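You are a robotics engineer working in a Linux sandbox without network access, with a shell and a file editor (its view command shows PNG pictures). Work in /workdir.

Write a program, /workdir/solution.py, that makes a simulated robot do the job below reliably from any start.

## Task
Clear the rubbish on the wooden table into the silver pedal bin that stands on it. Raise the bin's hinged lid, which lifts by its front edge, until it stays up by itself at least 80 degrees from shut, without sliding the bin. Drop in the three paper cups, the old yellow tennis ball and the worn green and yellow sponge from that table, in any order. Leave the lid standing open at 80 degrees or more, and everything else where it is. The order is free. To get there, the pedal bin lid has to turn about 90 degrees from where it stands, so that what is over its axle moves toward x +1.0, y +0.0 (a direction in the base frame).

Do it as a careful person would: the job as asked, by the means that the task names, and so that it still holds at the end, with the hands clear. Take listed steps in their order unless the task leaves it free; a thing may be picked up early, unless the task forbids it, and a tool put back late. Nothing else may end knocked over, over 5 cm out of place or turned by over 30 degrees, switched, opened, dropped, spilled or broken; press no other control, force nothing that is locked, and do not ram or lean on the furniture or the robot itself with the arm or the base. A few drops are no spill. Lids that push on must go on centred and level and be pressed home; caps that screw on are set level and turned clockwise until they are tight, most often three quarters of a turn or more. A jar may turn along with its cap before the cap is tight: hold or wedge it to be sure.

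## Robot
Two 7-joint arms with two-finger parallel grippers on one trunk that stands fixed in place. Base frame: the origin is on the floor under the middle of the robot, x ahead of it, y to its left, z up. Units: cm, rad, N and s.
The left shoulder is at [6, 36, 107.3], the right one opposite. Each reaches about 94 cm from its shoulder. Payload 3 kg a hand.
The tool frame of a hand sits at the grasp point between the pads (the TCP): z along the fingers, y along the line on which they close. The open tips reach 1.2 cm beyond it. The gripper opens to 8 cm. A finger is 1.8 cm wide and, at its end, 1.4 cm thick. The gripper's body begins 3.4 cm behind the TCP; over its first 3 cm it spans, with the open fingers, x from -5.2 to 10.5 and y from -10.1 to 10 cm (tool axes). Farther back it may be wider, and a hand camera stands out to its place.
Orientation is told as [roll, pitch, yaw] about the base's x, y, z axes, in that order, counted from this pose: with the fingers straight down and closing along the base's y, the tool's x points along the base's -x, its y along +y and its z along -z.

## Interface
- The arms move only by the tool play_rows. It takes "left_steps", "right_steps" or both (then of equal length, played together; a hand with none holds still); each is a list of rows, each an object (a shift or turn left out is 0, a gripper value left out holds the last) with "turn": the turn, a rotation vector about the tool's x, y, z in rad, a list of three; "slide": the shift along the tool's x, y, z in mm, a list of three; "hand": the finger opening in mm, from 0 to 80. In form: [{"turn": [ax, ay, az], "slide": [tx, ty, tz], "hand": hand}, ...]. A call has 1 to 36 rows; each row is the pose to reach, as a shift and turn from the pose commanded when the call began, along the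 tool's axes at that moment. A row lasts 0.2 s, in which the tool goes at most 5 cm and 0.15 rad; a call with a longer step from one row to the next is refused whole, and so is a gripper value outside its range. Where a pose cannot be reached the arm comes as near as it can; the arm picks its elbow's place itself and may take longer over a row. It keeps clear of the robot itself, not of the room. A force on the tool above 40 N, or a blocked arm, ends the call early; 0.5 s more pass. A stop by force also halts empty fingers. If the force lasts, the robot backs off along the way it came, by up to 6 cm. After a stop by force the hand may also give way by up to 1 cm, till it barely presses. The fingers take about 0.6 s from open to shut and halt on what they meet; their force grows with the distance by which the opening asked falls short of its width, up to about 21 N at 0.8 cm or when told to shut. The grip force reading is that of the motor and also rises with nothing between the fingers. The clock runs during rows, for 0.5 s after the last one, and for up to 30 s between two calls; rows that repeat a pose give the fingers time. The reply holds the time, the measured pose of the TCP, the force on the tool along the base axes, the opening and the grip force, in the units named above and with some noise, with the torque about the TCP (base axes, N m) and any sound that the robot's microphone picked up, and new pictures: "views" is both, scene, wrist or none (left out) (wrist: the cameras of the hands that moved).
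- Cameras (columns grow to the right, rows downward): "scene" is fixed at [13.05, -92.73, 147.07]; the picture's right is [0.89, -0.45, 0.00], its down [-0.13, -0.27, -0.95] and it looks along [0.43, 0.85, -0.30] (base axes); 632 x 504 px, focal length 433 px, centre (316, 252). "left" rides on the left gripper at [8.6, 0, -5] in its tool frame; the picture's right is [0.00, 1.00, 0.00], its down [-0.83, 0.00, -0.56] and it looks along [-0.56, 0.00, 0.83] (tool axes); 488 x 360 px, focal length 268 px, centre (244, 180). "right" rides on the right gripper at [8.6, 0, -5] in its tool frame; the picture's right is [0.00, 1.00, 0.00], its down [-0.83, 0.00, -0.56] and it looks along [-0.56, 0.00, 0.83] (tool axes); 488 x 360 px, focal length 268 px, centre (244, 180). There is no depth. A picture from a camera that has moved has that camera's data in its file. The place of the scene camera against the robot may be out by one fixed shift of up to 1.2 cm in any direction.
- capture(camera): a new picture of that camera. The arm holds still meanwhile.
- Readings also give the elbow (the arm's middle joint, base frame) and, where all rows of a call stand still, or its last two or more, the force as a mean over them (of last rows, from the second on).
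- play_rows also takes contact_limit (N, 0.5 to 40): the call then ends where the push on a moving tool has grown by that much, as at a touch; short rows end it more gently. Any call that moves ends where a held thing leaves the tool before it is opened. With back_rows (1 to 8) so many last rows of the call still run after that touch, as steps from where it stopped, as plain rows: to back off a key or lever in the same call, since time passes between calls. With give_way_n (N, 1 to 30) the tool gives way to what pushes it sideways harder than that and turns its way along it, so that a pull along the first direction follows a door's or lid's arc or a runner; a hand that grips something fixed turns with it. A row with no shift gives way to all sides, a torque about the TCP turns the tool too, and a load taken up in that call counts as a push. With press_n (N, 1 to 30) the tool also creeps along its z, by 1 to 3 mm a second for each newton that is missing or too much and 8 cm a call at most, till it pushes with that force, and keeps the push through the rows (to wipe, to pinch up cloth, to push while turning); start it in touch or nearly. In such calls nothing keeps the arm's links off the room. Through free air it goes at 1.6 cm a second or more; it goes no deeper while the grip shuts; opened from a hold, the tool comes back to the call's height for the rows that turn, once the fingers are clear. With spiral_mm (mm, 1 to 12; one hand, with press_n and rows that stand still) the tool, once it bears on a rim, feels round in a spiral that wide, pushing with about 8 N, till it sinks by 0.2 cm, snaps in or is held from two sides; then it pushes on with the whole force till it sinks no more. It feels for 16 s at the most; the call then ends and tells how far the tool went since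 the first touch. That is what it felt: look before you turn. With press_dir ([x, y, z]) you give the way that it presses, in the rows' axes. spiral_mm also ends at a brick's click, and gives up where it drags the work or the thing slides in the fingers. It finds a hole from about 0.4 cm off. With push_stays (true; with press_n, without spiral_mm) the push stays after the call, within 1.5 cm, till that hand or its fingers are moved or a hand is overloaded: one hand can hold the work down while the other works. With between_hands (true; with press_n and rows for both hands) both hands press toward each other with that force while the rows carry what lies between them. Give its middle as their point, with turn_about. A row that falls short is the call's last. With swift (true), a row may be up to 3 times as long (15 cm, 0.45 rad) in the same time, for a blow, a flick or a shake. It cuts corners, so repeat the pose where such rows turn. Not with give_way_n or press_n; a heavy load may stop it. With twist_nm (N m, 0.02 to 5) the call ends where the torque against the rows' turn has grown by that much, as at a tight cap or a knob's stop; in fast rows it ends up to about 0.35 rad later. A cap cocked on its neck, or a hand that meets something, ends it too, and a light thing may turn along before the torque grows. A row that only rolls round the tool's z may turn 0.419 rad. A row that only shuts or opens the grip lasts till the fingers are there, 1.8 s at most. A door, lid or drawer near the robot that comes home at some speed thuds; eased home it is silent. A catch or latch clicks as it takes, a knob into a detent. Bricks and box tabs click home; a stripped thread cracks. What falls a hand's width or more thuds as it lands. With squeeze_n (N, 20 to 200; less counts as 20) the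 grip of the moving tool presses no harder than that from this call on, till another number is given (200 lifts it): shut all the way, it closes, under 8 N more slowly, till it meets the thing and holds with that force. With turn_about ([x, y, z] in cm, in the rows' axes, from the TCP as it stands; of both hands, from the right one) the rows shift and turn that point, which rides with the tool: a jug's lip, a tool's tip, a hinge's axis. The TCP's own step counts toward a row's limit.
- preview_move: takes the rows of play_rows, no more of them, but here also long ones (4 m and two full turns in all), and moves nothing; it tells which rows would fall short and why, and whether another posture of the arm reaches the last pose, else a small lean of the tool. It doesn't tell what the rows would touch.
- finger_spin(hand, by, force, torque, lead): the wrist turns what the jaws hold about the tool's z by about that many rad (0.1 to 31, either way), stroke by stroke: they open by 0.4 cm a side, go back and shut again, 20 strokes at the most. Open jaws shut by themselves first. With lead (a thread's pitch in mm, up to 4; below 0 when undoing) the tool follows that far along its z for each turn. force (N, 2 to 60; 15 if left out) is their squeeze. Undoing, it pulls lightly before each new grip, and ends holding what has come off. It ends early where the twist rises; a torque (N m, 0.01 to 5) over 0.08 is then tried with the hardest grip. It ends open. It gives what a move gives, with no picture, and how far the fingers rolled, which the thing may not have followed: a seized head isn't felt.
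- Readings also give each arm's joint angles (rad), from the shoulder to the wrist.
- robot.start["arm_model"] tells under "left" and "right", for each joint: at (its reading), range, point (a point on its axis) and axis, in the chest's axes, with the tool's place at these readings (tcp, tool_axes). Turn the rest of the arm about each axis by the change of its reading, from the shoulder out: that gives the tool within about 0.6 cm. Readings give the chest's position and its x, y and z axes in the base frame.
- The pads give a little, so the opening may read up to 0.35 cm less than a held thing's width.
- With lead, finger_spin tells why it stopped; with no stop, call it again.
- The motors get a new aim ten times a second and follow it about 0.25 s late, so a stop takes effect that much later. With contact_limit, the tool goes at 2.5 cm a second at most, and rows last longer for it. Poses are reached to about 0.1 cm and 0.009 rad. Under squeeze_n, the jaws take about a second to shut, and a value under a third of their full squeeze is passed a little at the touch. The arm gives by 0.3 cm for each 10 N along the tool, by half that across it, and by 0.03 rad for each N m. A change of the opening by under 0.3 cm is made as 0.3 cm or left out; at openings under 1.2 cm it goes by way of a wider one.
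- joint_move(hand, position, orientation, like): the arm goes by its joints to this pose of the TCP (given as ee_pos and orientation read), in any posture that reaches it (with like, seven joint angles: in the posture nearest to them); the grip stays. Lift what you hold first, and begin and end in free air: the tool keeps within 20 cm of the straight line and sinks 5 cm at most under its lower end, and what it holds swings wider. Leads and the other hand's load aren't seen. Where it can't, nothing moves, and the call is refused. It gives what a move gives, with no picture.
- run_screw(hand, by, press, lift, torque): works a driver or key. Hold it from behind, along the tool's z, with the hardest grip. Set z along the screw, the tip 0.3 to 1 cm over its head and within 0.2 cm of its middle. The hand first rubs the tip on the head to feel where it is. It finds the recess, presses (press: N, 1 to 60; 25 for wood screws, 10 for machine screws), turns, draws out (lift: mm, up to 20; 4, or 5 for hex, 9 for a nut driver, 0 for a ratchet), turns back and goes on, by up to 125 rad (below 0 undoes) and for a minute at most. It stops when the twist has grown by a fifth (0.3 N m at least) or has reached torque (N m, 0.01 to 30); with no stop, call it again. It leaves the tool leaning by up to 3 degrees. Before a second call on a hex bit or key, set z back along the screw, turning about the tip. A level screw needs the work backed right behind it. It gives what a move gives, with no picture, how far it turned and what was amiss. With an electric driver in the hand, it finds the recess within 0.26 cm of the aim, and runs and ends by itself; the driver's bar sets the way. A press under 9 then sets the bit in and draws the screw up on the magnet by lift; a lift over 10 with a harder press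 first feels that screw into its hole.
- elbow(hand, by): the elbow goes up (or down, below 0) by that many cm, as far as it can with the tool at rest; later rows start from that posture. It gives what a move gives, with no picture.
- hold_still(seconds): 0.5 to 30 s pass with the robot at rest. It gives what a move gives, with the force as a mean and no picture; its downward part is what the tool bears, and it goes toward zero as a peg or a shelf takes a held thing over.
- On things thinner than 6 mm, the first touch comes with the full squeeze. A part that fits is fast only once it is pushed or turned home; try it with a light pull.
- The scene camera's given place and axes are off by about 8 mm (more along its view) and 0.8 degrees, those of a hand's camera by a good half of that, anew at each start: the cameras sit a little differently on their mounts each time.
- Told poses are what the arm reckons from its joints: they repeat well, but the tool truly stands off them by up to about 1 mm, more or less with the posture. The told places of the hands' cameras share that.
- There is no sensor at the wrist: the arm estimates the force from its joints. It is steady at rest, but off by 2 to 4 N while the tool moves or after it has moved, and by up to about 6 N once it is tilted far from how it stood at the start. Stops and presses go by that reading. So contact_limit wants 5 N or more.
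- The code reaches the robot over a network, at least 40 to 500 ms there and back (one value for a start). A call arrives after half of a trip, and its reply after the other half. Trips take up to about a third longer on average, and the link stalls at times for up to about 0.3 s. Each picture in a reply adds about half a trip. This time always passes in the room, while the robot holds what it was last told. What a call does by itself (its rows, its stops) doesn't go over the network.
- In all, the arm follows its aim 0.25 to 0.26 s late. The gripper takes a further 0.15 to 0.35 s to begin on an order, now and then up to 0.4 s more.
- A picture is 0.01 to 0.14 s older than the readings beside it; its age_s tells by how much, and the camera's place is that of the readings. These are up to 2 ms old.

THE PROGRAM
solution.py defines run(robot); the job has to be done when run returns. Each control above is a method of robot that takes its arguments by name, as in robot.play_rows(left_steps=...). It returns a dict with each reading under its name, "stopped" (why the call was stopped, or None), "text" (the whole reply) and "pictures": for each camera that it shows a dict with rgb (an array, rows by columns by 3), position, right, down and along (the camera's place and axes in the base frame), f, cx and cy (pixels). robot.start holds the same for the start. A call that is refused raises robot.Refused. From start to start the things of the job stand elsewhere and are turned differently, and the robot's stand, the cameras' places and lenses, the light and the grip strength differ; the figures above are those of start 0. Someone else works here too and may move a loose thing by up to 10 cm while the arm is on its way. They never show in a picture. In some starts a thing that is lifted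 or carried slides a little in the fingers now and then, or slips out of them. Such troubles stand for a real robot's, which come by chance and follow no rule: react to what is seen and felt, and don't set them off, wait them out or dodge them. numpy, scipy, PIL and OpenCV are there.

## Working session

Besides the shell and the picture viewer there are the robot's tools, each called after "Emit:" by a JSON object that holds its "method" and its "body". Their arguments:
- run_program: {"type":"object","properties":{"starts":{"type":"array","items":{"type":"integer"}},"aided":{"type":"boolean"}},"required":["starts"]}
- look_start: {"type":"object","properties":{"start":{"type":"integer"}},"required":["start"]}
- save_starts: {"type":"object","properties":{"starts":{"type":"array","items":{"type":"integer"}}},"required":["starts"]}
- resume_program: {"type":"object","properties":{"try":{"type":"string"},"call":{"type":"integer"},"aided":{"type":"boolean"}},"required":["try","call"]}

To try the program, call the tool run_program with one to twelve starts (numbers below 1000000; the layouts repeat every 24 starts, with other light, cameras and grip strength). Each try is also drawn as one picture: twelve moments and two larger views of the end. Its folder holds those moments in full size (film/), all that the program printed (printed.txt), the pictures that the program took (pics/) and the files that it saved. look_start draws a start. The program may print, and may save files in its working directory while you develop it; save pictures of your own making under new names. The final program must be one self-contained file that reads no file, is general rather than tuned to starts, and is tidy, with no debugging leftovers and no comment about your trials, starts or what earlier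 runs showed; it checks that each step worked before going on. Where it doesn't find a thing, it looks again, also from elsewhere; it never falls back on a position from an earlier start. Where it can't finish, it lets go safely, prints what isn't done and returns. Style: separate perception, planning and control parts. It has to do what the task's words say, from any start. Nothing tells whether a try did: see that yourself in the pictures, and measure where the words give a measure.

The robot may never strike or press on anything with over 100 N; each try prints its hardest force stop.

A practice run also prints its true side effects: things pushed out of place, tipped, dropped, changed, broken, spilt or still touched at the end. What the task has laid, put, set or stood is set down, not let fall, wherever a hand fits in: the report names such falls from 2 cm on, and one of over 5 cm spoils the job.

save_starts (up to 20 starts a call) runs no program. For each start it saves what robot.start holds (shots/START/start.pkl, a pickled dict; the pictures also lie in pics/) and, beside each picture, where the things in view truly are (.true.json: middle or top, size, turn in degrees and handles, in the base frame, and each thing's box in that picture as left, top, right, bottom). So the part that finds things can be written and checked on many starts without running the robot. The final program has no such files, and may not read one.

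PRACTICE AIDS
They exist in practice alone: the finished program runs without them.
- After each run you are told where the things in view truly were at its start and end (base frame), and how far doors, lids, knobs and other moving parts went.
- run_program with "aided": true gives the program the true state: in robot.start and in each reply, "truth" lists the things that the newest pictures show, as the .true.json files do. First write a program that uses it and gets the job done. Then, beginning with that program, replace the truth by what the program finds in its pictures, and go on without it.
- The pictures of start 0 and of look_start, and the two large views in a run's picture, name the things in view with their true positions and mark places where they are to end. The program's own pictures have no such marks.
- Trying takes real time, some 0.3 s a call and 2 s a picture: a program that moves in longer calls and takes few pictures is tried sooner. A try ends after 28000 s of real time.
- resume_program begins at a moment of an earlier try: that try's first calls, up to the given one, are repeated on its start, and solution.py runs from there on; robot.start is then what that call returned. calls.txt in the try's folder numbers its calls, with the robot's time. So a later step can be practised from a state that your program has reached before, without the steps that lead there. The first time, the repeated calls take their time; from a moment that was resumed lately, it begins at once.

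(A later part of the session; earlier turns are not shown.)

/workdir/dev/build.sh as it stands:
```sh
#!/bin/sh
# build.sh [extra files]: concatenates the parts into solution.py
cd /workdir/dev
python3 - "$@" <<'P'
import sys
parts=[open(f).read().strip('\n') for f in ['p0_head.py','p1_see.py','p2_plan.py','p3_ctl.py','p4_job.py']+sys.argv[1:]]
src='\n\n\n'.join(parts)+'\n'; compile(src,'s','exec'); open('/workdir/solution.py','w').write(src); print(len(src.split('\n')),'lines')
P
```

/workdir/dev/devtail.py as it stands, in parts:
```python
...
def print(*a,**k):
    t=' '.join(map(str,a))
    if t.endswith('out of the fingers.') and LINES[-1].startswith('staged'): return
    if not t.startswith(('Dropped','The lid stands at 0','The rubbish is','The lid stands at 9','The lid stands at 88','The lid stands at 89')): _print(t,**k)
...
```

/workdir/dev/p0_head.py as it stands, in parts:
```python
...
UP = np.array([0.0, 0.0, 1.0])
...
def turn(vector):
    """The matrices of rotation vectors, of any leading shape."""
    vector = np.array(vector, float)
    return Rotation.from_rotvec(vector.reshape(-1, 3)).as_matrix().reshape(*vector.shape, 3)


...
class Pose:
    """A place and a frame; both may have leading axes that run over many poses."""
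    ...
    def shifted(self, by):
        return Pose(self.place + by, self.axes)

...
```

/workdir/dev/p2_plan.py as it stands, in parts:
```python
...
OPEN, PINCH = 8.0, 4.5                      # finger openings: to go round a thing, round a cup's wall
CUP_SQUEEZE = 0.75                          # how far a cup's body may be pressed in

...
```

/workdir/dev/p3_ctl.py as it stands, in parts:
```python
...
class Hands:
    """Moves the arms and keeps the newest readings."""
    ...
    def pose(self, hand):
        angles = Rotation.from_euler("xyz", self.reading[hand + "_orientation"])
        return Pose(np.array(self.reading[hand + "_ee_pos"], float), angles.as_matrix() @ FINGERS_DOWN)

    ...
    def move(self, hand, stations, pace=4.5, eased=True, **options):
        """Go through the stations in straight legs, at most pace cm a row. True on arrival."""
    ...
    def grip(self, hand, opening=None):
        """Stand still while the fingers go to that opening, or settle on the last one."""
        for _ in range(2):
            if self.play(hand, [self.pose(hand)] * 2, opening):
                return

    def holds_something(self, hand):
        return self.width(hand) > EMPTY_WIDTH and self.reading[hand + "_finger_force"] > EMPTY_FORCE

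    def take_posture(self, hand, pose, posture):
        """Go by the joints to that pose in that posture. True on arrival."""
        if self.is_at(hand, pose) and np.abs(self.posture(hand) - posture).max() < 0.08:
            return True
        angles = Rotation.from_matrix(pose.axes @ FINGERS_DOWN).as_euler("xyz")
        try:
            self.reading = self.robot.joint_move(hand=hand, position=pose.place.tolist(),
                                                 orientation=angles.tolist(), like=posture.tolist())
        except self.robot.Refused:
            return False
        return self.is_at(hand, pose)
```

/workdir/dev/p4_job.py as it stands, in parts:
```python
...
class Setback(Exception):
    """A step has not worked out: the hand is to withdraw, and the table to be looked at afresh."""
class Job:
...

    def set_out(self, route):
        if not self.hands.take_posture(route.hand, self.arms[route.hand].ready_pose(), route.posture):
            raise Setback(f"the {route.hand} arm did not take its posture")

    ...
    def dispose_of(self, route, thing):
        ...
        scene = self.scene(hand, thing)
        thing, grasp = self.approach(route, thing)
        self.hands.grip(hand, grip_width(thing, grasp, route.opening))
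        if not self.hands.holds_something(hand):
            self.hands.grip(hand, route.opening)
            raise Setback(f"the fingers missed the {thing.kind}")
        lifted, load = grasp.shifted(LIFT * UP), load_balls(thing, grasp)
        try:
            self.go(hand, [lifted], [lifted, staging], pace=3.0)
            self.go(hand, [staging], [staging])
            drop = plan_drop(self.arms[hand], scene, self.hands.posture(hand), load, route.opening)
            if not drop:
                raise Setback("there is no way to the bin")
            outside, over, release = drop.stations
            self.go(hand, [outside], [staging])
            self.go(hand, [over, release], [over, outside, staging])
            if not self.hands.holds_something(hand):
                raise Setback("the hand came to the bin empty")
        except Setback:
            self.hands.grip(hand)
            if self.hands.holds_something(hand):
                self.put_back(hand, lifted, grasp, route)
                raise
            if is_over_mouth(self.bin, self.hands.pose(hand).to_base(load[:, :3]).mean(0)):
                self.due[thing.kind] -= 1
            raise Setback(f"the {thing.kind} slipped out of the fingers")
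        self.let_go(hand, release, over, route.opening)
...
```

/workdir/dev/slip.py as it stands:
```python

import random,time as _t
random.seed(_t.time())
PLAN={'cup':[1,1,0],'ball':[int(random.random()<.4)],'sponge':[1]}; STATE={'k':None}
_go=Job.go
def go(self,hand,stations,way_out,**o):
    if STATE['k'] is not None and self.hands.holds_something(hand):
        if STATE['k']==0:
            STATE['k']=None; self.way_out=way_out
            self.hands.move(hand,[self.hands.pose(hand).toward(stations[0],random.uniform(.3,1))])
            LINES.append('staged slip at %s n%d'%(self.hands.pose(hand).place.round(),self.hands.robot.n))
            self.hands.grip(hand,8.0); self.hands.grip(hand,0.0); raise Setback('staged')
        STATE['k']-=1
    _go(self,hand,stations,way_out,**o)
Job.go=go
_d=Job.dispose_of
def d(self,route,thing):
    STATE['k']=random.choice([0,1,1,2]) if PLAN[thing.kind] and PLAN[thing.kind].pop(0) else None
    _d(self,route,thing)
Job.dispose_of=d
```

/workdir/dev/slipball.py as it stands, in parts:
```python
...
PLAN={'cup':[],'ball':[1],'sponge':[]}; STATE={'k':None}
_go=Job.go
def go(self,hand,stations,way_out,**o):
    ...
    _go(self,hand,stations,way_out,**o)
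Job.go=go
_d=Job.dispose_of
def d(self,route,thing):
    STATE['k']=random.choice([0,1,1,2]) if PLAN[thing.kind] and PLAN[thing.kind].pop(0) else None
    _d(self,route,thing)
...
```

```bash
cd /workdir/runs/030_start176; cat lines.txt | grep -v POST; sed -n '236,246p;292,298p' rd.txt | cut -c1-125; echo; cd ../030_start187; grep -v POST lines.txt; sed -n '40,50p;252,256p' rd.txt | cut -c1-125; cat ../../dev/v7.py
```

```text
bin [65.   0.1] [65.3  0.1] 0.1 left
sponge [33.6 18.9] up1.0 s0.86/0.96 d0.3 right c0.9 n42 tilt10 o8.0
staged slip at [ 32.  16. 120.] n45
sponge [30.5 14.4] up1.0 s0.89/0.97 d0.6 right c0.9 n74 tilt10 o8.0
cup [ 54.5 -20.9] up1.0 s0.54/0.83 d0.5 left c0.5 n96 tilt5 o4.5
staged slip at [ 43. -14. 117.] n99
cup [ 36.1 -15.5] up0.1 s0.95/0.59 d0.1 left c1.7 n129 tilt10 o8.0
staged slip at [ 39. -14. 103.] n132
cup [55.2 21.4] up1.0 s0.82/0.83 d1.0 left c0.6 n163 tilt5 o4.5
ball [66.9 18.2] up1.0 s0.61/0.81 d0.5 left c2.5 n185 tilt22 o8.0
staged slip at [67. 18. 85.] n187
cup [ 75.1 -22.1] up1.0 s0.85/0.85 d0.2 right c1.9 n217 tilt11 o4.5
cup [ 35.3 -14.3] up0.1 s0.90/0.85 d0.4 right c1.9 n239 tilt22 o8.0
ball [67.3 18. ] up1.0 s0.81/0.80 d0.4 left c2.8 n273 tilt22 o8.0
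cup [ 35.6 -15. ] up0.1 s0.85/0.57 d0.8 left c1.7 n294 tilt10 o8.0
236 capture t665.0  L [ 31.   36.  142.3] w8.00 f0.0 R [ 43.6 -14.2  91.7] w8.00 f0.0 
237 play_rows t670.2  L [ 31.   36.  142.3] w8.00 f0.0 R [ 41.3 -14.   85.6] w8.00 f0.0 
238 capture t670.2  L [ 31.   36.  142.3] w8.00 f0.0 R [ 41.3 -14.   85.6] w8.00 f0.0 
239 play_rows t675.1  L [ 31.   36.  142.3] w8.00 f0.0 R [ 38.6 -13.7  79.6] w8.00 f0.0 
240 play_rows t676.8 58.54 L [ 31.   36.  142.3] w8.00 f0.0 R [ 38.6 -13.7  79.6] w5.88 f7.9 
241 play_rows t677.6  L [ 31.   36.  142.3] w8.00 f0.1 R [ 38.6 -13.7  79.8] w5.84 f0.0 
242 play_rows t678.8  L [ 31.   36.  142.3] w8.00 f0.1 R [ 38.6 -13.7  79.8] w5.92 f3.0 
243 play_rows t685.7  L [ 31.   36.  142.3] w8.00 f0.1 R [ 38.5 -13.7  83.6] w5.90 f3.0 
244 play_rows t688.1  L [ 31.   36.  142.3] w8.00 f0.1 R [ 38.5 -13.6  79.7] w5.90 f2.4 
245 play_rows t689.8 80.0 L [ 31.   36.  142.3] w8.00 f0.1 R [ 38.5 -13.6  79.5] w8.00 f0.2 
246 play_rows t694.0  L [ 31.   36.  142.3] w8.00 f0.2 R [ 38.8 -13.3 124.5] w8.00 f0.1 
292 play_rows t828.2  L [ 39.8 -14.   86. ] w7.98 f0.1 R [ 31.  -36.  142.2] w8.00 f0.0 
293 capture t828.2  L [ 39.8 -14.   86. ] w7.98 f0.1 R [ 31.  -36.  142.2] w8.00 f0.0 
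294 play_rows t833.1  L [ 38.7 -14.3  79.6] w7.98 f0.0 R [ 31.  -36.  142.2] w8.00 f0.1 
295 play_rows t834.9 58.67 L [ 38.7 -14.3  79.6] w5.78 f5.0 R [ 31.  -36.  142.2] w8.00 f0.1 
296 play_rows t836.1 58.67 L [ 38.7 -14.3  79.6] w5.78 f4.6 R [ 31.  -36.  142.2] w8.00 f0.1 
297 play_rows t838.3  L [ 38.8 -14.3  92.6] w5.78 f4.7 R [ 31.  -36.  142.2] w8.00 f0.0 
298 play_rows t841.4  L [ 37.8 -12.5 124.4] w5.78 f4.7 R [ 31.  -36.  142.2] w8.00 f0.0 

bin [59.3 -4.9] [60.  -5.1] -1.2 left
sponge [28.8 26.4] up1.0 s0.95/0.94 d0.7 right c2.8 n43 tilt10 o8.0
staged slip at [ 26.  19. 121.] n46
cup [45.8 26.9] up1.0 s0.85/0.84 d0.3 right c0.5 n76 tilt5 o4.5
staged slip at [ 46.  -6. 125.] n80
cup [37.7 -7.9] up-0.3 s0.74/0.80 d0.5 left c1.8 n111 tilt10 o8.0
staged slip at [ 35.  -8. 116.] n114
cup [ 45.4 -25.5] up0.1 s0.93/0.82 d0.4 right c2.3 n144 tilt0 o8.0
ball [60.5 21.7] up1.0 s0.72/0.83 d0.4 left c0.8 n165 tilt0 o8.0
staged slip at [ 60.  22. 107.] n168
cup [ 68.7 -29.6] up1.0 s0.70/0.75 d0.1 right c1.4 n199 tilt5 o4.5
cup [ 83.3 -23.4] up1.0 s0.79/0.85 d0.5 right c2.1 n221 tilt30 o4.5
ball [60.2 21.7] up1.0 s0.83/0.92 d0.2 right c2.7 n243 tilt10 o8.0
40 capture t92.4  L [ 31.1  36.  142.3] w8.00 f0.1 R [27.5 23.4 90.7] w8.00 f0.0 
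41 play_rows t96.3  L [ 31.1  36.  142.4] w8.00 f0.0 R [28.2 24.  84.3] w8.00 f0.0 
42 capture t96.3  L [ 31.1  36.  142.4] w8.00 f0.0 R [28.2 24.  84.3] w8.00 f0.0 
43 play_rows t100.4  L [ 31.1  36.  142.4] w8.00 f0.1 R [28.2 25.1 77.9] w8.00 f0.0 
44 play_rows t104.2 0.0 L [ 31.1  36.  142.3] w8.00 f0.0 R [28.3 25.1 78. ] w2.39 f19.4 
45 play_rows t106.3  L [ 31.1  36.  142.3] w8.00 f0.0 R [28.3 24.9 90.9] w2.16 f22.3 
46 play_rows t109.2  L [ 31.1  36.  142.3] w8.00 f0.1 R [ 25.6  19.4 121. ] w2.14 f22.0 
47 play_rows t111.1 80.0 L [ 31.1  36.  142.3] w8.00 f0.0 R [ 25.6  19.4 121. ] w8.00 f0.1 thud
48 play_rows t113.0 0.0 L [ 31.1  36.  142.3] w8.00 f0.0 R [ 25.6  19.4 121. ] w0.00 f18.9 
49 play_rows t114.2  L [ 31.1  36.  142.3] w8.00 f0.0 R [ 25.6  19.4 121. ] w0.00 f18.5 
50 play_rows t115.3  L [ 31.1  36.  142.3] w8.00 f0.1 R [ 25.4  18.6 124.5] w0.00 f18.5 
252 play_rows t653.8 0.0 L [ 31.   36.  142.2] w8.00 f0.2 R [ 58.4  -5.  118.6] w0.00 f16.0 
253 play_rows t656.9  L [ 31.   36.  142.2] w8.00 f0.0 R [ 38.8  11.7 124.4] w0.00 f16.9 
254 play_rows t663.4 80.0 L [ 31.   36.  142.2] w8.00 f0.0 R [ 32.3 -27.5 139. ] w7.98 f0.0 
255 joint_move t669.2  L [ 31.   36.  142.2] w8.00 f0.1 R [ 31.  -36.  142.3] w7.98 f0.0 
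256 capture t669.2  L [ 31.   36.  142.2] w8.00 f0.1 R [ 31.  -36.  142.3] w7.98 f0.0 
from t8 import *
# v7.py run:n,n  -> fits of all finds
T=[]
for a in sys.argv[1:]:
    s,ns=a.split(':'); name,L=next(logs(s)); M,foot,hd=prep(name,L); b=Bin(foot,hd)
    for n in ns.split(','):
        l=[l for l in L if l['n']==int(n)][0]; v=view(l,M); im=l['pic']['rgb'].copy()
        sp=spots_in_sight(v,b)
        for k in RUBBISH:
          for f in find_things(v,k,sp,RESTS[k]):
            z=f.pose.axes[:,2]
            print(name,n,k,f.pose.place,'tilt',np.degrees(np.arccos(np.clip(z[2],-1,1))).round(),'az',np.degrees(azimuth_of(z)).round(),round(f.score,2))
            draw(im,v,PATTERNS[k],f.pose,(255,0,0))
        if l['truth']: print('   truth',[(t['name'][-4:],t['centre'],t.get('tilt')) for t in l['truth'] if t['name'] in('paper cup','sponge','tennis ball') and t['centre'][2]<90 and np.linalg.norm(np.array(t['centre'][:2])-foot[:2])>12])
        T.append(im)
grid(T,3)
```

```bash
cd /workdir/runs; python3 - <<'E'
import glob,re
for d in sorted(glob.glob('0*_start*')):
    try: L=open(d+'/rd.txt').read().split('\n')
    except: continue
    for i,l in enumerate(L):
        m=re.match(r'(\d+) play_rows t\S+ ([567]\d\.\d+) L \[(.*?)\] w(\S+) f(\S+) R \[(.*?)\] w(\S+) f(\S+)',l)
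        if m:
            k=4 if float(m[4])<7.7 else 7
            nx=[re.findall(r'w(\S+) f(\S+)',x)[0 if k==4 else 1] for x in L[i+1:i+4] if x]
            print(d[:12],m[1],m[2],'w',m[k],'f',m[k+1],'z',m[k-1].split()[-1],nx)
E
```

```text
018_start26 25 58.67 w 5.98 f 3.9 z 79.6 [('6.00', '4.7'), ('6.00', '4.5'), ('6.00', '4.2')]
019_start27 47 62.08 w 6.32 f 4.8 z 80.3 [('6.32', '4.8'), ('6.32', '5.3'), ('6.32', '5.8')]
020_start49 165 58.98 w 6.03 f 5.4 z 80.2 [('5.99', '5.4'), ('5.99', '4.8'), ('5.99', '5.0')]
020_start57 132 57.16 w 5.92 f 5.6 z 85.4 [('5.92', '5.5'), ('8.00', '0.1'), ('0.00', '16.7')]
020_start57 230 57.16 w 5.89 f 5.8 z 85.4 [('5.89', '6.0'), ('5.89', '6.0'), ('5.89', '5.5')]
020_start58 110 62.08 w 6.20 f 24.2 z 80.2 [('6.34', '6.8'), ('6.40', '10.4'), ('7.99', '0.0')]
020_start58 111 62.08 w 6.34 f 6.8 z 80.3 [('6.40', '10.4'), ('7.99', '0.0'), ('0.00', '20.0')]
020_start59 198 57.16 w 5.85 f 5.3 z 85.4 [('5.89', '5.7'), ('5.89', '6.0'), ('5.89', '6.0')]
022_start96 94 58.67 w 6.01 f 4.5 z 79.6 [('5.83', '0.1'), ('5.83', '0.0'), ('5.83', '0.0')]
022_start96 222 58.54 w 5.96 f 5.5 z 79.7 [('5.94', '5.0'), ('5.94', '5.4'), ('5.94', '5.0')]
027_start250 189 55.12 w 5.65 f 6.3 z 79.4 [('5.63', '6.7'), ('5.63', '5.7'), ('5.57', '3.9')]
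028_start499 96 58.61 w 6.01 f 6.2 z 80.1 [('5.97', '5.1'), ('5.97', '5.1'), ('5.97', '4.9')]
030_start172 142 62.08 w 6.36 f 5.8 z 80.2 [('6.34', '4.6'), ('6.34', '5.7'), ('6.34', '4.7')]
030_start173 136 58.67 w 6.14 f 6.6 z 79.6 [('6.08', '5.7'), ('6.08', '5.8'), ('6.08', '5.1')]
030_start175 144 55.31 w 5.69 f 6.0 z 79.4 [('5.66', '5.8'), ('5.66', '5.9'), ('5.66', '5.6')]
030_start175 191 61.48 w 6.24 f 6.9 z 83.5 [('6.12', '0.2'), ('6.12', '0.0'), ('6.12', '0.1')]
030_start175 396 61.49 w 6.28 f 6.4 z 83.4 [('6.28', '6.0'), ('6.28', '5.9'), ('6.28', '5.6')]
030_start176 130 58.67 w 5.84 f 0.9 z 79.6 [('5.98', '5.8'), ('5.98', '6.0'), ('7.98', '0.0')]
030_start176 240 58.54 w 5.88 f 7.9 z 79.6 [('5.84', '0.0'), ('5.92', '3.0'), ('5.90', '3.0')]
030_start176 295 58.67 w 5.78 f 5.0 z 79.6 [('5.78', '4.6'), ('5.78', '4.7'), ('5.78', '4.7')]
030_start176 296 58.67 w 5.78 f 4.6 z 79.6 [('5.78', '4.7'), ('5.78', '4.7'), ('5.78', '4.4')]
030_start183 98 62.08 w 6.36 f 6.3 z 80.3 [('6.32', '5.1'), ('6.32', '5.0'), ('6.32', '5.0')]
030_start183 132 58.67 w 6.05 f 5.5 z 79.6 [('6.02', '5.5'), ('6.02', '5.8'), ('6.02', '5.6')]
030_start184 107 58.61 w 6.01 f 6.1 z 80. [('5.95', '5.8'), ('5.95', '5.7'), ('8.00', '0.0')]
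030_start184 139 58.67 w 5.98 f 4.0 z 79.6 [('5.95', '3.6'), ('5.95', '2.9'), ('5.95', '2.9')]
030_start185 141 58.67 w 5.98 f 4.0 z 79.6 [('5.98', '4.1'), ('5.96', '3.7'), ('5.96', '3.4')]
030_start185 216 53.97 w 5.57 f 6.2 z 79.7 [('5.54', '6.5'), ('5.52', '5.6'), ('5.52', '5.9')]
030_start186 182 58.67 w 5.97 f 4.1 z 79.6 [('5.97', '4.5'), ('5.97', '4.5'), ('5.97', '4.5')]
030_start187 112 58.60 w 6.05 f 6.3 z 83.2 [('6.05', '6.5'), ('6.05', '6.4'), ('8.00', '0.1')]
030_start187 145 62.08 w 6.45 f 5.7 z 80.3 [('6.40', '5.3'), ('6.40', '5.3'), ('6.40', '4.6')]
```

```bash
cd /workdir/dev; cat > probe.py <<'E'
def run(robot):
    def show(t,r): print(t,r['right_width'],r['right_finger_force'],r['right_ee_pos'],r['right_contact_force'],(r['stopped'] or '')[:60],[l for l in r['text'].split('\n') if 'heard' in l])
    print([(t['centre'],t.get('tilt')) for t in robot.start['truth'] if t['name']=='paper cup'])
    r=robot.capture(camera='right')
    print([{k:v for k,v in t.items() if k!='box'} for t in r['truth'] if t['name']=='paper cup' and t['centre'][0]<45])
    for w in (72,68.5,65,61.5,58):
        show(w,robot.play_rows(right_steps=[{'hand':w}]*2))
        show('  ',robot.play_rows(right_steps=[{}]*2))
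    robot.capture(camera='right')
E
./build.sh probe.py
```

```text
1350 lines
```

Emit:
{"method": "resume_program", "body": {"try": "030_start176", "call": 239, "aided": true}}

```text
start 176: the program ran to its end; ended at 691 s after 12 calls; force stops 0; side effects: cup broken; cup is still touched; picture: runs/031_start176/film.png
truly, at the start (base frame, cm): pedal bin lid middle [64.9, 0.0, 112.3], turned to -0.0 degrees (shut 0.0, open 94.0); paper cup middle [54.4, -20.9, 81.6], turned 121.0 degrees; pedal bin middle [65.0, 0.0, 93.2], turned -90.0 degrees; paper cup middle [55.2, 21.5, 81.6], turned -80.0 degrees; paper cup middle [75.3, -22.3, 81.6], turned 50.0 degrees; tennis ball middle [66.8, 18.3, 79.3], turned -86.0 degrees; sponge middle [33.4, 19.1, 77.6]
truly, at the end (base frame, cm): pedal bin lid middle [78.8, 0.0, 123.5], turned to 89.7 degrees (shut 0.0, open 94.0); paper cup middle [35.9, -14.3, 79.7], turned 107.0 degrees; pedal bin middle [65.0, 0.0, 93.2], turned -90.0 degrees; paper cup middle [69.0, -3.5, 87.2], turned 21.0 degrees; paper cup middle [61.4, -0.5, 87.2], turned 73.0 degrees; tennis ball middle [67.3, 18.0, 79.3], turned -87.0 degrees; sponge middle [64.2, -0.4, 80.0]; pedal middle [50.0, 0.0, 79.9], turned to -0.0 degrees (shut 0.0, open 6.0); table box left latch middle [63.7, -37.7, 87.9], turned to 148.0 degrees (shut 0.0, open 150.0)
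truly, parts that move: pedal bin lid turns from 0 (shut) to 94 (open) degrees: -0 at the start, -0 to 89.7 on the way, 89.7 at the end; pedal turns from 0 (shut) to 6 (open) degrees: -0 at the start, -0 to -0 on the way, -0 at the end; table box left latch turns from 0 (shut) to 150 (open) degrees: 148 at the start, 148 to 148 on the way, 148 at the end; table box carry handle turns from 0 (shut) to 92 (open) degrees: -0 at the start, -0 to -0 on the way, -0 at the end
[([35.9, -14.1, 79.7], 83), ([69.0, -3.5, 87.2], 22), ([61.4, -0.5, 87.2], 0)]
[{'name': 'paper cup', 'centre': [35.9, -14.1, 79.7], 'size': [9.0, 8.8, 11.2], 'yaw': 107.0, 'tilt': 83, 'foot_top_z': [73.1, 86.2]}]
72 7.2 0.0 [38.58, -13.67, 79.57] [2.0, 2.4, 0.8]  []
   7.2 0.0 [38.58, -13.67, 79.57] [2.0, 2.4, 0.9]  []
68.5 6.83 0.8 [38.58, -13.67, 79.57] [2.0, 2.4, 0.8]  []
   6.8 0.2 [38.58, -13.67, 79.57] [2.0, 2.4, 0.8]  []
65 5.86 12.6 [38.58, -13.67, 79.57] [2.0, 2.4, 0.7] stopped in row 2 (right hand): the held thing left the tool; []
   6.47 2.5 [38.58, -13.68, 79.57] [2.0, 2.3, 0.9]  []
61.5 5.71 18.9 [38.59, -13.68, 79.58] [1.8, 2.0, 0.7] stopped in row 2 (right hand): the held thing left the tool; []
   5.98 28.1 [38.58, -13.68, 79.56] [1.8, 2.1, 0.4]  []
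58 5.31 17.5 [38.58, -13.69, 79.56] [1.7, 2.1, 0.4] stopped in row 2 (right hand): the held thing left the tool; []
   5.88 3.9 [38.58, -13.69, 79.56] [1.8, 2.0, 0.6]  ['heard: crack']
```

```bash
cd /workdir/runs; ls 031_start176/pics; grep -h "up0.1" 020_start58/lines.txt; for s in 020_start58 030_start176 030_start175 030_start183 030_start184 030_start185 027_start250 022_start96; do echo $s $(grep " 0.0 L" $s/rd.txt | grep -o "w0.00 f[0-9.]*" | cut -df -f2 | sort -n | tail -12 | tr '\n' ' '); done; cd ../dev; python3 - <<'E'
import cv2,glob,numpy as np
f=sorted(glob.glob('/workdir/runs/031_start176/pics/*.png'))
cv2.imwrite('s.png',np.hstack([cv2.imread(x) for x in f[-2:]]))
E
```

```text
281_right.json
281_right.png
292_right.json
292_right.png
cup [ 56.3 -33.3] up0.1 s0.76/0.78 d0.4 right c3.2 n109 tilt0 o8.0
cup [ 54.6 -23.2] up0.1 s0.78/0.77 d0.6 right c5.7 n167 tilt49 o4.5
020_start58 16.1 18.6 19.9 19.9 20.0 20.2 20.2 20.5 20.5 20.6
030_start176 20.7 25.5 25.6 26.5 26.6 27.5 27.8 27.9 28.1 28.2
030_start175 19.5 23.1 23.5 24.7 25.4 25.5 25.6 25.6 25.7 26.0
030_start183 19.7 21.9 22.3 22.8 22.8 22.8 22.9 23.0 23.1
030_start184 29.5 31.4 33.1 33.5 33.5 33.5 33.6 33.7 33.8
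030_start185 17.6 23.7 25.0 25.5 25.6 25.9 26.0 26.1
027_start250 18.9 25.1 28.0 28.1 28.2 28.6
022_start96 20.4 22.5 22.7 22.7 22.8 22.8
```

View /workdir/dev/s.png

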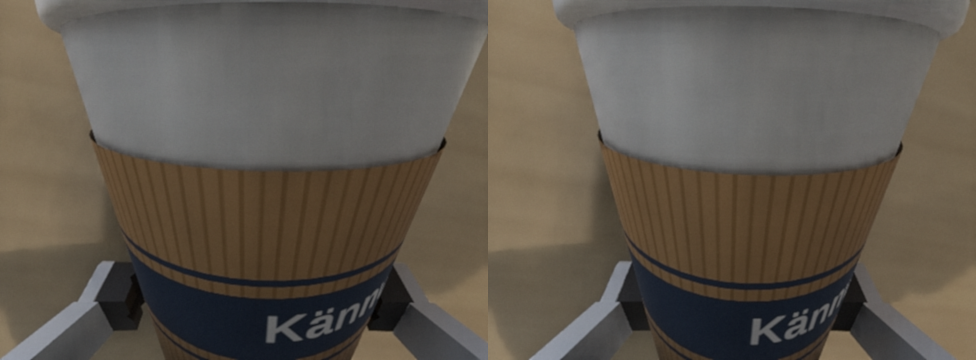

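```bash
cd /workdir/dev; cat > probe.py <<'E'
def run(robot):
    def show(t,r): print(t,'t',r['time_s'],r['right_width'],r['right_finger_force'],r['right_ee_pos'],(r['stopped'] or '')[8:60],[l for l in r['text'].split('\n') if 'heard' in l])
    P=lambda rows,**k: robot.play_rows(right_steps=rows,**k)
    for w in (64,62,60,58.5):
        show(w,P([{'hand':w}]*2))
        for i in range(3): show('  ',P([{}]*2))
        show('open',P([{'hand':80}]*2))
E
./build.sh probe.py
```

```text
1348 lines
```

Emit:
{"method": "resume_program", "body": {"try": "030_start176", "call": 239}}

```text
start 176: the program ran to its end; ended at 703 s after 20 calls; force stops 0; side effects: none; picture: runs/032_start176/film.png
truly, at the start (base frame, cm): pedal bin lid middle [64.9, 0.0, 112.3], turned to -0.0 degrees (shut 0.0, open 94.0); paper cup middle [54.4, -20.9, 81.6], turned 121.0 degrees; pedal bin middle [65.0, 0.0, 93.2], turned -90.0 degrees; paper cup middle [55.2, 21.5, 81.6], turned -80.0 degrees; paper cup middle [75.3, -22.3, 81.6], turned 50.0 degrees; tennis ball middle [66.8, 18.3, 79.3], turned -86.0 degrees; sponge middle [33.4, 19.1, 77.6]
truly, at the end (base frame, cm): pedal bin lid middle [78.8, 0.0, 123.5], turned to 89.7 degrees (shut 0.0, open 94.0); paper cup middle [35.8, -14.3, 79.7], turned 107.0 degrees; pedal bin middle [65.0, 0.0, 93.2], turned -90.0 degrees; tennis ball middle [67.3, 18.0, 79.3], turned -87.0 degrees; pedal middle [50.0, 0.0, 79.9], turned to -0.0 degrees (shut 0.0, open 6.0); table box left latch middle [63.7, -37.7, 87.9], turned to 148.0 degrees (shut 0.0, open 150.0)
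truly, parts that move: pedal bin lid turns from 0 (shut) to 94 (open) degrees: -0 at the start, -0 to 89.7 on the way, 89.7 at the end; pedal turns from 0 (shut) to 6 (open) degrees: -0 at the start, -0 to -0 on the way, -0 at the end; table box left latch turns from 0 (shut) to 150 (open) degrees: 148 at the start, 148 to 148 on the way, 148 at the end
64 t 676.8 6.4 3.0 [38.58, -13.68, 79.56]  []
   t 677.6 6.38 2.7 [38.58, -13.68, 79.56] in row 1 (right hand): the held thing left the tool; []
   t 678.8 6.38 2.5 [38.58, -13.68, 79.57]  []
   t 680.0 6.38 2.8 [38.58, -13.68, 79.56]  []
open t 681.5 7.98 0.1 [38.58, -13.68, 79.57]  []
62 t 683.1 6.28 3.6 [38.58, -13.68, 79.57]  []
   t 684.4 6.28 3.1 [38.58, -13.68, 79.57]  []
   t 685.6 6.28 3.3 [38.58, -13.68, 79.57]  []
   t 686.9 6.28 3.8 [38.58, -13.68, 79.57]  []
open t 688.6 7.98 0.1 [38.58, -13.68, 79.57]  []
60 t 690.2 6.11 4.6 [38.58, -13.68, 79.57]  []
   t 691.5 6.11 4.3 [38.58, -13.68, 79.57]  []
   t 692.7 6.11 4.8 [38.58, -13.68, 79.57]  []
   t 694.0 6.11 4.7 [38.58, -13.68, 79.57]  []
open t 695.6 8.0 0.0 [38.58, -13.68, 79.57]  []
58.5 t 697.3 5.96 5.9 [38.58, -13.68, 79.56]  []
   t 698.5 5.96 6.4 [38.58, -13.68, 79.56]  []
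   t 699.8 5.96 6.4 [38.58, -13.68, 79.56]  []
   t 701.1 5.96 6.0 [38.58, -13.68, 79.56]  []
open t 702.7 7.98 0.1 [38.58, -13.68, 79.57]  []
```

```bash
cd /workdir/dev; cat > probe.py <<'E'
def run(robot):
    def f(r): return '%.2f/%.1f%s%s'%(r['right_width'],r['right_finger_force'],'S' if r['stopped'] else '','CRACK' if 'crack' in r['text'] else '')
    P=lambda rows,**k: robot.play_rows(right_steps=rows,**k)
    for w in (62,60.5,58.5,56):
        out=[]
        for k in range(20):
            a=P([{'hand':w}]*2); b=P([{}]*2); c=P([{'hand':80}]*2)
            bad=a['stopped'] or b['stopped'] or max(abs(a['right_width']-b['right_width'])*20,abs(a['right_finger_force']-b['right_finger_force']))>1.7 or any('crack' in x['text'] for x in (a,b,c))
            out.append(f(a)+' '+f(b)+' '+f(c) if bad else '%.0f'%b['right_finger_force'])
        print(w,out)
E
./build.sh probe.py
```

```text
1351 lines
```

Emit:
{"method": "resume_program", "body": {"try": "030_start176", "call": 239}}

```text
start 176: the program ran to its end; ended at 1042 s after 240 calls; force stops 0; side effects: cup broken; picture: runs/033_start176/film.png
truly, at the start (base frame, cm): pedal bin lid middle [64.9, 0.0, 112.3], turned to -0.0 degrees (shut 0.0, open 94.0); paper cup middle [54.4, -20.9, 81.6], turned 121.0 degrees; pedal bin middle [65.0, 0.0, 93.2], turned -90.0 degrees; paper cup middle [55.2, 21.5, 81.6], turned -80.0 degrees; paper cup middle [75.3, -22.3, 81.6], turned 50.0 degrees; tennis ball middle [66.8, 18.3, 79.3], turned -86.0 degrees; sponge middle [33.4, 19.1, 77.6]
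truly, at the end (base frame, cm): pedal bin lid middle [78.8, 0.0, 123.5], turned to 89.7 degrees (shut 0.0, open 94.0); paper cup middle [33.0, -16.0, 79.4], turned 115.0 degrees; pedal bin middle [65.0, 0.0, 93.2], turned -90.0 degrees; tennis ball middle [67.3, 18.0, 79.3], turned -87.0 degrees; pedal middle [50.0, 0.0, 79.9], turned to -0.0 degrees (shut 0.0, open 6.0); table box left latch middle [63.7, -37.7, 87.9], turned to 148.0 degrees (shut 0.0, open 150.0)
truly, parts that move: pedal bin lid turns from 0 (shut) to 94 (open) degrees: -0 at the start, -0 to 89.7 on the way, 89.7 at the end; pedal turns from 0 (shut) to 6 (open) degrees: -0 at the start, -0 to -0 on the way, -0 at the end; table box left latch turns from 0 (shut) to 150 (open) degrees: 148 at the start, 148 to 148 on the way, 148 at the end
62 ['3', '4', '3', '3', '4', '3', '4', '3', '4', '4', '3', '3', '3', '3', '3', '4', '3', '2', '4', '3']
60.5 ['4', '4', '4', '4', '5', '5.92/6.9S 5.92/6.2 8.00/0.1', '4', '4', '4', '4', '4', '4', '3', '4', '4', '4', '4', '4', '4', '4']
58.5 ['6', '6', '5.82/9.2 5.84/0.1S 8.00/0.1', '4', '5.75/5.6S 5.73/4.6 8.00/0.1', '3', '5.25/14.2S 5.90/2.6CRACK 7.98/0.1', '5.25/13.3S 5.88/2.6 7.98/0.1', '5.75/3.4S 5.75/3.5 8.00/0.0', '3', '5.86/3.2 5.86/3.2S 7.96/0.1', '5.61/23.6S 5.75/3.8 8.00/0.0', '5.88/2.4 5.86/2.1S 7.96/0.1', '5.86/3.8 5.84/3.3S 8.00/0.1', '3', '5.25/13.4S 5.92/2.8 8.00/0.1', '5.88/2.9 5.86/1.8S 7.96/0.0', '5.25/12.6S 5.88/0.1 7.96/0.1', '0', '0']
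56 ['0', '0', '0', '0', '0', '0', '0', '0', '0', '0', '0', '0', '0', '0', '0', '0', '0', '0', '0', '0']
```

```bash
cd /workdir/dev; cat > probe.py <<'E'
def run(robot):
    H=Hands(robot); h='right'; g=H.pose(h)
    def f(): r=H.reading; return '%.2f/%.1f%s%s'%(r['right_width'],r['right_finger_force'],'S' if r['stopped'] else '','CRACK' if 'crack' in r['text'] else '')
    def cup(): return [(t['centre'],t.get('tilt')) for t in robot.capture(camera='right')['truth'] if t['name']=='paper cup' and t['centre'][0]<45]
    for w in (6.2,6.3,6.4,6.5,6.6,6.3,6.4,6.5):
        out=[]; H.grip(h,w); out.append(f())
        up=g.shifted(13*UP); far=Pose(up.place+[0,-10,30],turn([0,0,.8])@up.axes)
        out.append((H.move(h,[up],pace=3.),f())); out.append((H.move(h,[far]),f())); out.append((H.move(h,[up]),f()))
        print(w,out,cup())
        H.move(h,[g.shifted(.2*UP)]); H.grip(h,8.); H.move(h,[g])
E
./build.sh probe.py
```

```text
1351 lines
```

Emit:
{"method": "resume_program", "body": {"try": "030_start176", "call": 239, "aided": true}}

```text
start 176: the program ran to its end; ended at 797 s after 66 calls; force stops 0; side effects: none; picture: runs/034_start176/film.png
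truly, at the start (base frame, cm): pedal bin lid middle [64.9, 0.0, 112.3], turned to -0.0 degrees (shut 0.0, open 94.0); paper cup middle [54.4, -20.9, 81.6], turned 121.0 degrees; pedal bin middle [65.0, 0.0, 93.2], turned -90.0 degrees; paper cup middle [55.2, 21.5, 81.6], turned -80.0 degrees; paper cup middle [75.3, -22.3, 81.6], turned 50.0 degrees; tennis ball middle [66.8, 18.3, 79.3], turned -86.0 degrees; sponge middle [33.4, 19.1, 77.6]
truly, at the end (base frame, cm): pedal bin lid middle [78.8, 0.0, 123.5], turned to 89.7 degrees (shut 0.0, open 94.0); paper cup middle [35.2, -14.6, 79.7], turned 111.0 degrees; pedal bin middle [65.0, 0.0, 93.2], turned -90.0 degrees; tennis ball middle [67.3, 18.0, 79.3], turned -87.0 degrees; pedal middle [50.0, 0.0, 79.9], turned to -0.0 degrees (shut 0.0, open 6.0); table box left latch middle [63.7, -37.7, 87.9], turned to 148.0 degrees (shut 0.0, open 150.0)
truly, parts that move: pedal bin lid turns from 0 (shut) to 94 (open) degrees: -0 at the start, -0 to 89.7 on the way, 89.7 at the end; pedal turns from 0 (shut) to 6 (open) degrees: -0 at the start, -0 to -0 on the way, -0 at the end; table box left latch turns from 0 (shut) to 150 (open) degrees: 148 at the start, 148 to 148 on the way, 148 at the end
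6.2 ['6.30/2.9', (True, '6.30/2.8'), (True, '6.26/2.2'), (True, '6.26/2.5')] [([35.3, -14.6, 92.3], 87)]
6.3 ['6.32/2.8', (False, '6.28/2.4S'), (True, '6.28/2.4'), (True, '6.28/2.7')] [([35.2, -14.6, 92.4], 89)]
6.4 ['6.43/1.9', (False, '6.40/1.0S'), (True, '6.43/1.4'), (True, '6.40/2.5')] [([35.2, -14.5, 92.7], 83)]
6.5 ['6.51/1.5', (True, '6.51/1.2'), (True, '6.51/1.7'), (True, '6.51/1.4')] [([35.3, -14.6, 92.5], 82)]
6.6 ['6.61/0.5', (False, '6.61/0.3S'), (True, '6.61/1.1'), (True, '6.61/0.8')] [([35.2, -14.4, 92.1], 95)]
6.3 ['6.30/3.8', (False, '6.26/2.2S'), (True, '6.26/2.4'), (True, '6.26/2.4')] [([35.2, -14.5, 92.8], 83)]
6.4 ['6.38/0.9', (True, '6.38/1.3'), (True, '6.38/1.3'), (True, '6.38/1.0')] [([35.1, -14.6, 92.7], 83)]
6.5 ['6.51/0.6', (False, '6.51/0.9S'), (True, '6.51/1.1'), (True, '6.51/0.6')] [([35.0, -14.8, 92.4], 87)]
```

```bash
cd /workdir/dev; python3 - <<'E'
def sub(f,pairs):
    p=open(f).read()
    for a,b in pairs:
        assert p.count(a)==1,(f,a,p.count(a)); p=p.replace(a,b)
    open(f,'w').write(p)
sub('p2_plan.py',[("CUP_SQUEEZE = 0.75                          #","CUP_SQUEEZE = 0.5                           #")])
sub('p3_ctl.py',[("""    def take_posture(self""","""    def stopped_by_slip(self):
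        return "left the tool" in (self.reading["stopped"] or "")

    def take_posture(self""")])
sub('p4_job.py',[("""    def set_out(self, route):""",'''    def carry(self, hand, stations, way_out, **options):
        """Move with a thing in the fingers, and go on where it stirs in them but stays held."""
        self.way_out = way_out
        for _ in range(3):
            arrived = self.hands.move(hand, stations, **options)
            slip = self.hands.stopped_by_slip()
            if slip:
                self.hands.grip(hand)
            if not self.hands.holds_something(hand) or not (arrived or slip):
                break
            if arrived:
                return
        raise Setback(f"the {hand} hand did not get its load where it was sent")

    def set_out(self, route):'''),
("""            self.go(hand, [lifted], [lifted, staging], pace=3.0)
            self.go(hand, [staging], [staging])
""","""            self.carry(hand, [lifted], [lifted, staging], pace=3.0)
            self.carry(hand, [staging], [staging])
"""),
("""            self.go(hand, [outside], [staging])
            self.go(hand, [over, release], [over, outside, staging])
            if not self.hands.holds_something(hand):
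                raise Setback("the hand came to the bin empty")
""","""            self.carry(hand, [outside], [staging])
            self.carry(hand, [over, release], [over, outside, staging])
"""),
])
E
sed -i 's/_go=Job.go/_go=Job.carry/; s/Job.go=go/Job.carry=go/' slip.py slipball.py; grep -n "Job.go" *.py | head
sed "s/^PLAN=.*/PLAN={'cup':[1,1,1,1,1,1],'ball':[],'sponge':[]}; STATE={'k':None}/; s/random.choice(\[0,1,1,2\]) if PLAN\[thing.kind\] and/random.choice([1,1,2]) if thing.pose.axes[2,2]>.9 and PLAN[thing.kind] and/" slip.py > slipcup.py; tail -6 slipcup.py; ./build.sh devtail.py slipcup.py; sed -n '/def dispose_of/,/def let_go/p' p4_job.py
```

```text
putback.py:4:_go=Job.go
putback.py:13:Job.go=go
Job.carry=go
_d=Job.dispose_of
def d(self,route,thing):
    STATE['k']=random.choice([1,1,2]) if thing.pose.axes[2,2]>.9 and PLAN[thing.kind] and PLAN[thing.kind].pop(0) else None
    _d(self,route,thing)
Job.dispose_of=d
1426 lines
    def dispose_of(self, route, thing):
        hand, staging = route.hand, route.stations[0]
        scene = self.scene(hand, thing)
        thing, grasp = self.approach(route, thing)
        self.hands.grip(hand, grip_width(thing, grasp, route.opening))
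        if not self.hands.holds_something(hand):
            self.hands.grip(hand, route.opening)
            raise Setback(f"the fingers missed the {thing.kind}")
        lifted, load = grasp.shifted(LIFT * UP), load_balls(thing, grasp)
        try:
            self.carry(hand, [lifted], [lifted, staging], pace=3.0)
            self.carry(hand, [staging], [staging])
            drop = plan_drop(self.arms[hand], scene, self.hands.posture(hand), load, route.opening)
            if not drop:
                raise Setback("there is no way to the bin")
            outside, over, release = drop.stations
            self.carry(hand, [outside], [staging])
            self.carry(hand, [over, release], [over, outside, staging])
        except Setback:
            self.hands.grip(hand)
            if self.hands.holds_something(hand):
                self.put_back(hand, lifted, grasp, route)
                raise
            if is_over_mouth(self.bin, self.hands.pose(hand).to_base(load[:, :3]).mean(0)):
                self.due[thing.kind] -= 1
            raise Setback(f"the {thing.kind} slipped out of the fingers")
        self.let_go(hand, release, over, route.opening)
        self.way_out = [outside, staging]
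        self.due[thing.kind] -= 1
        print(f"Dropped a {thing.kind} into the bin.")

    def let_go(self, hand, release, over, opening):
```

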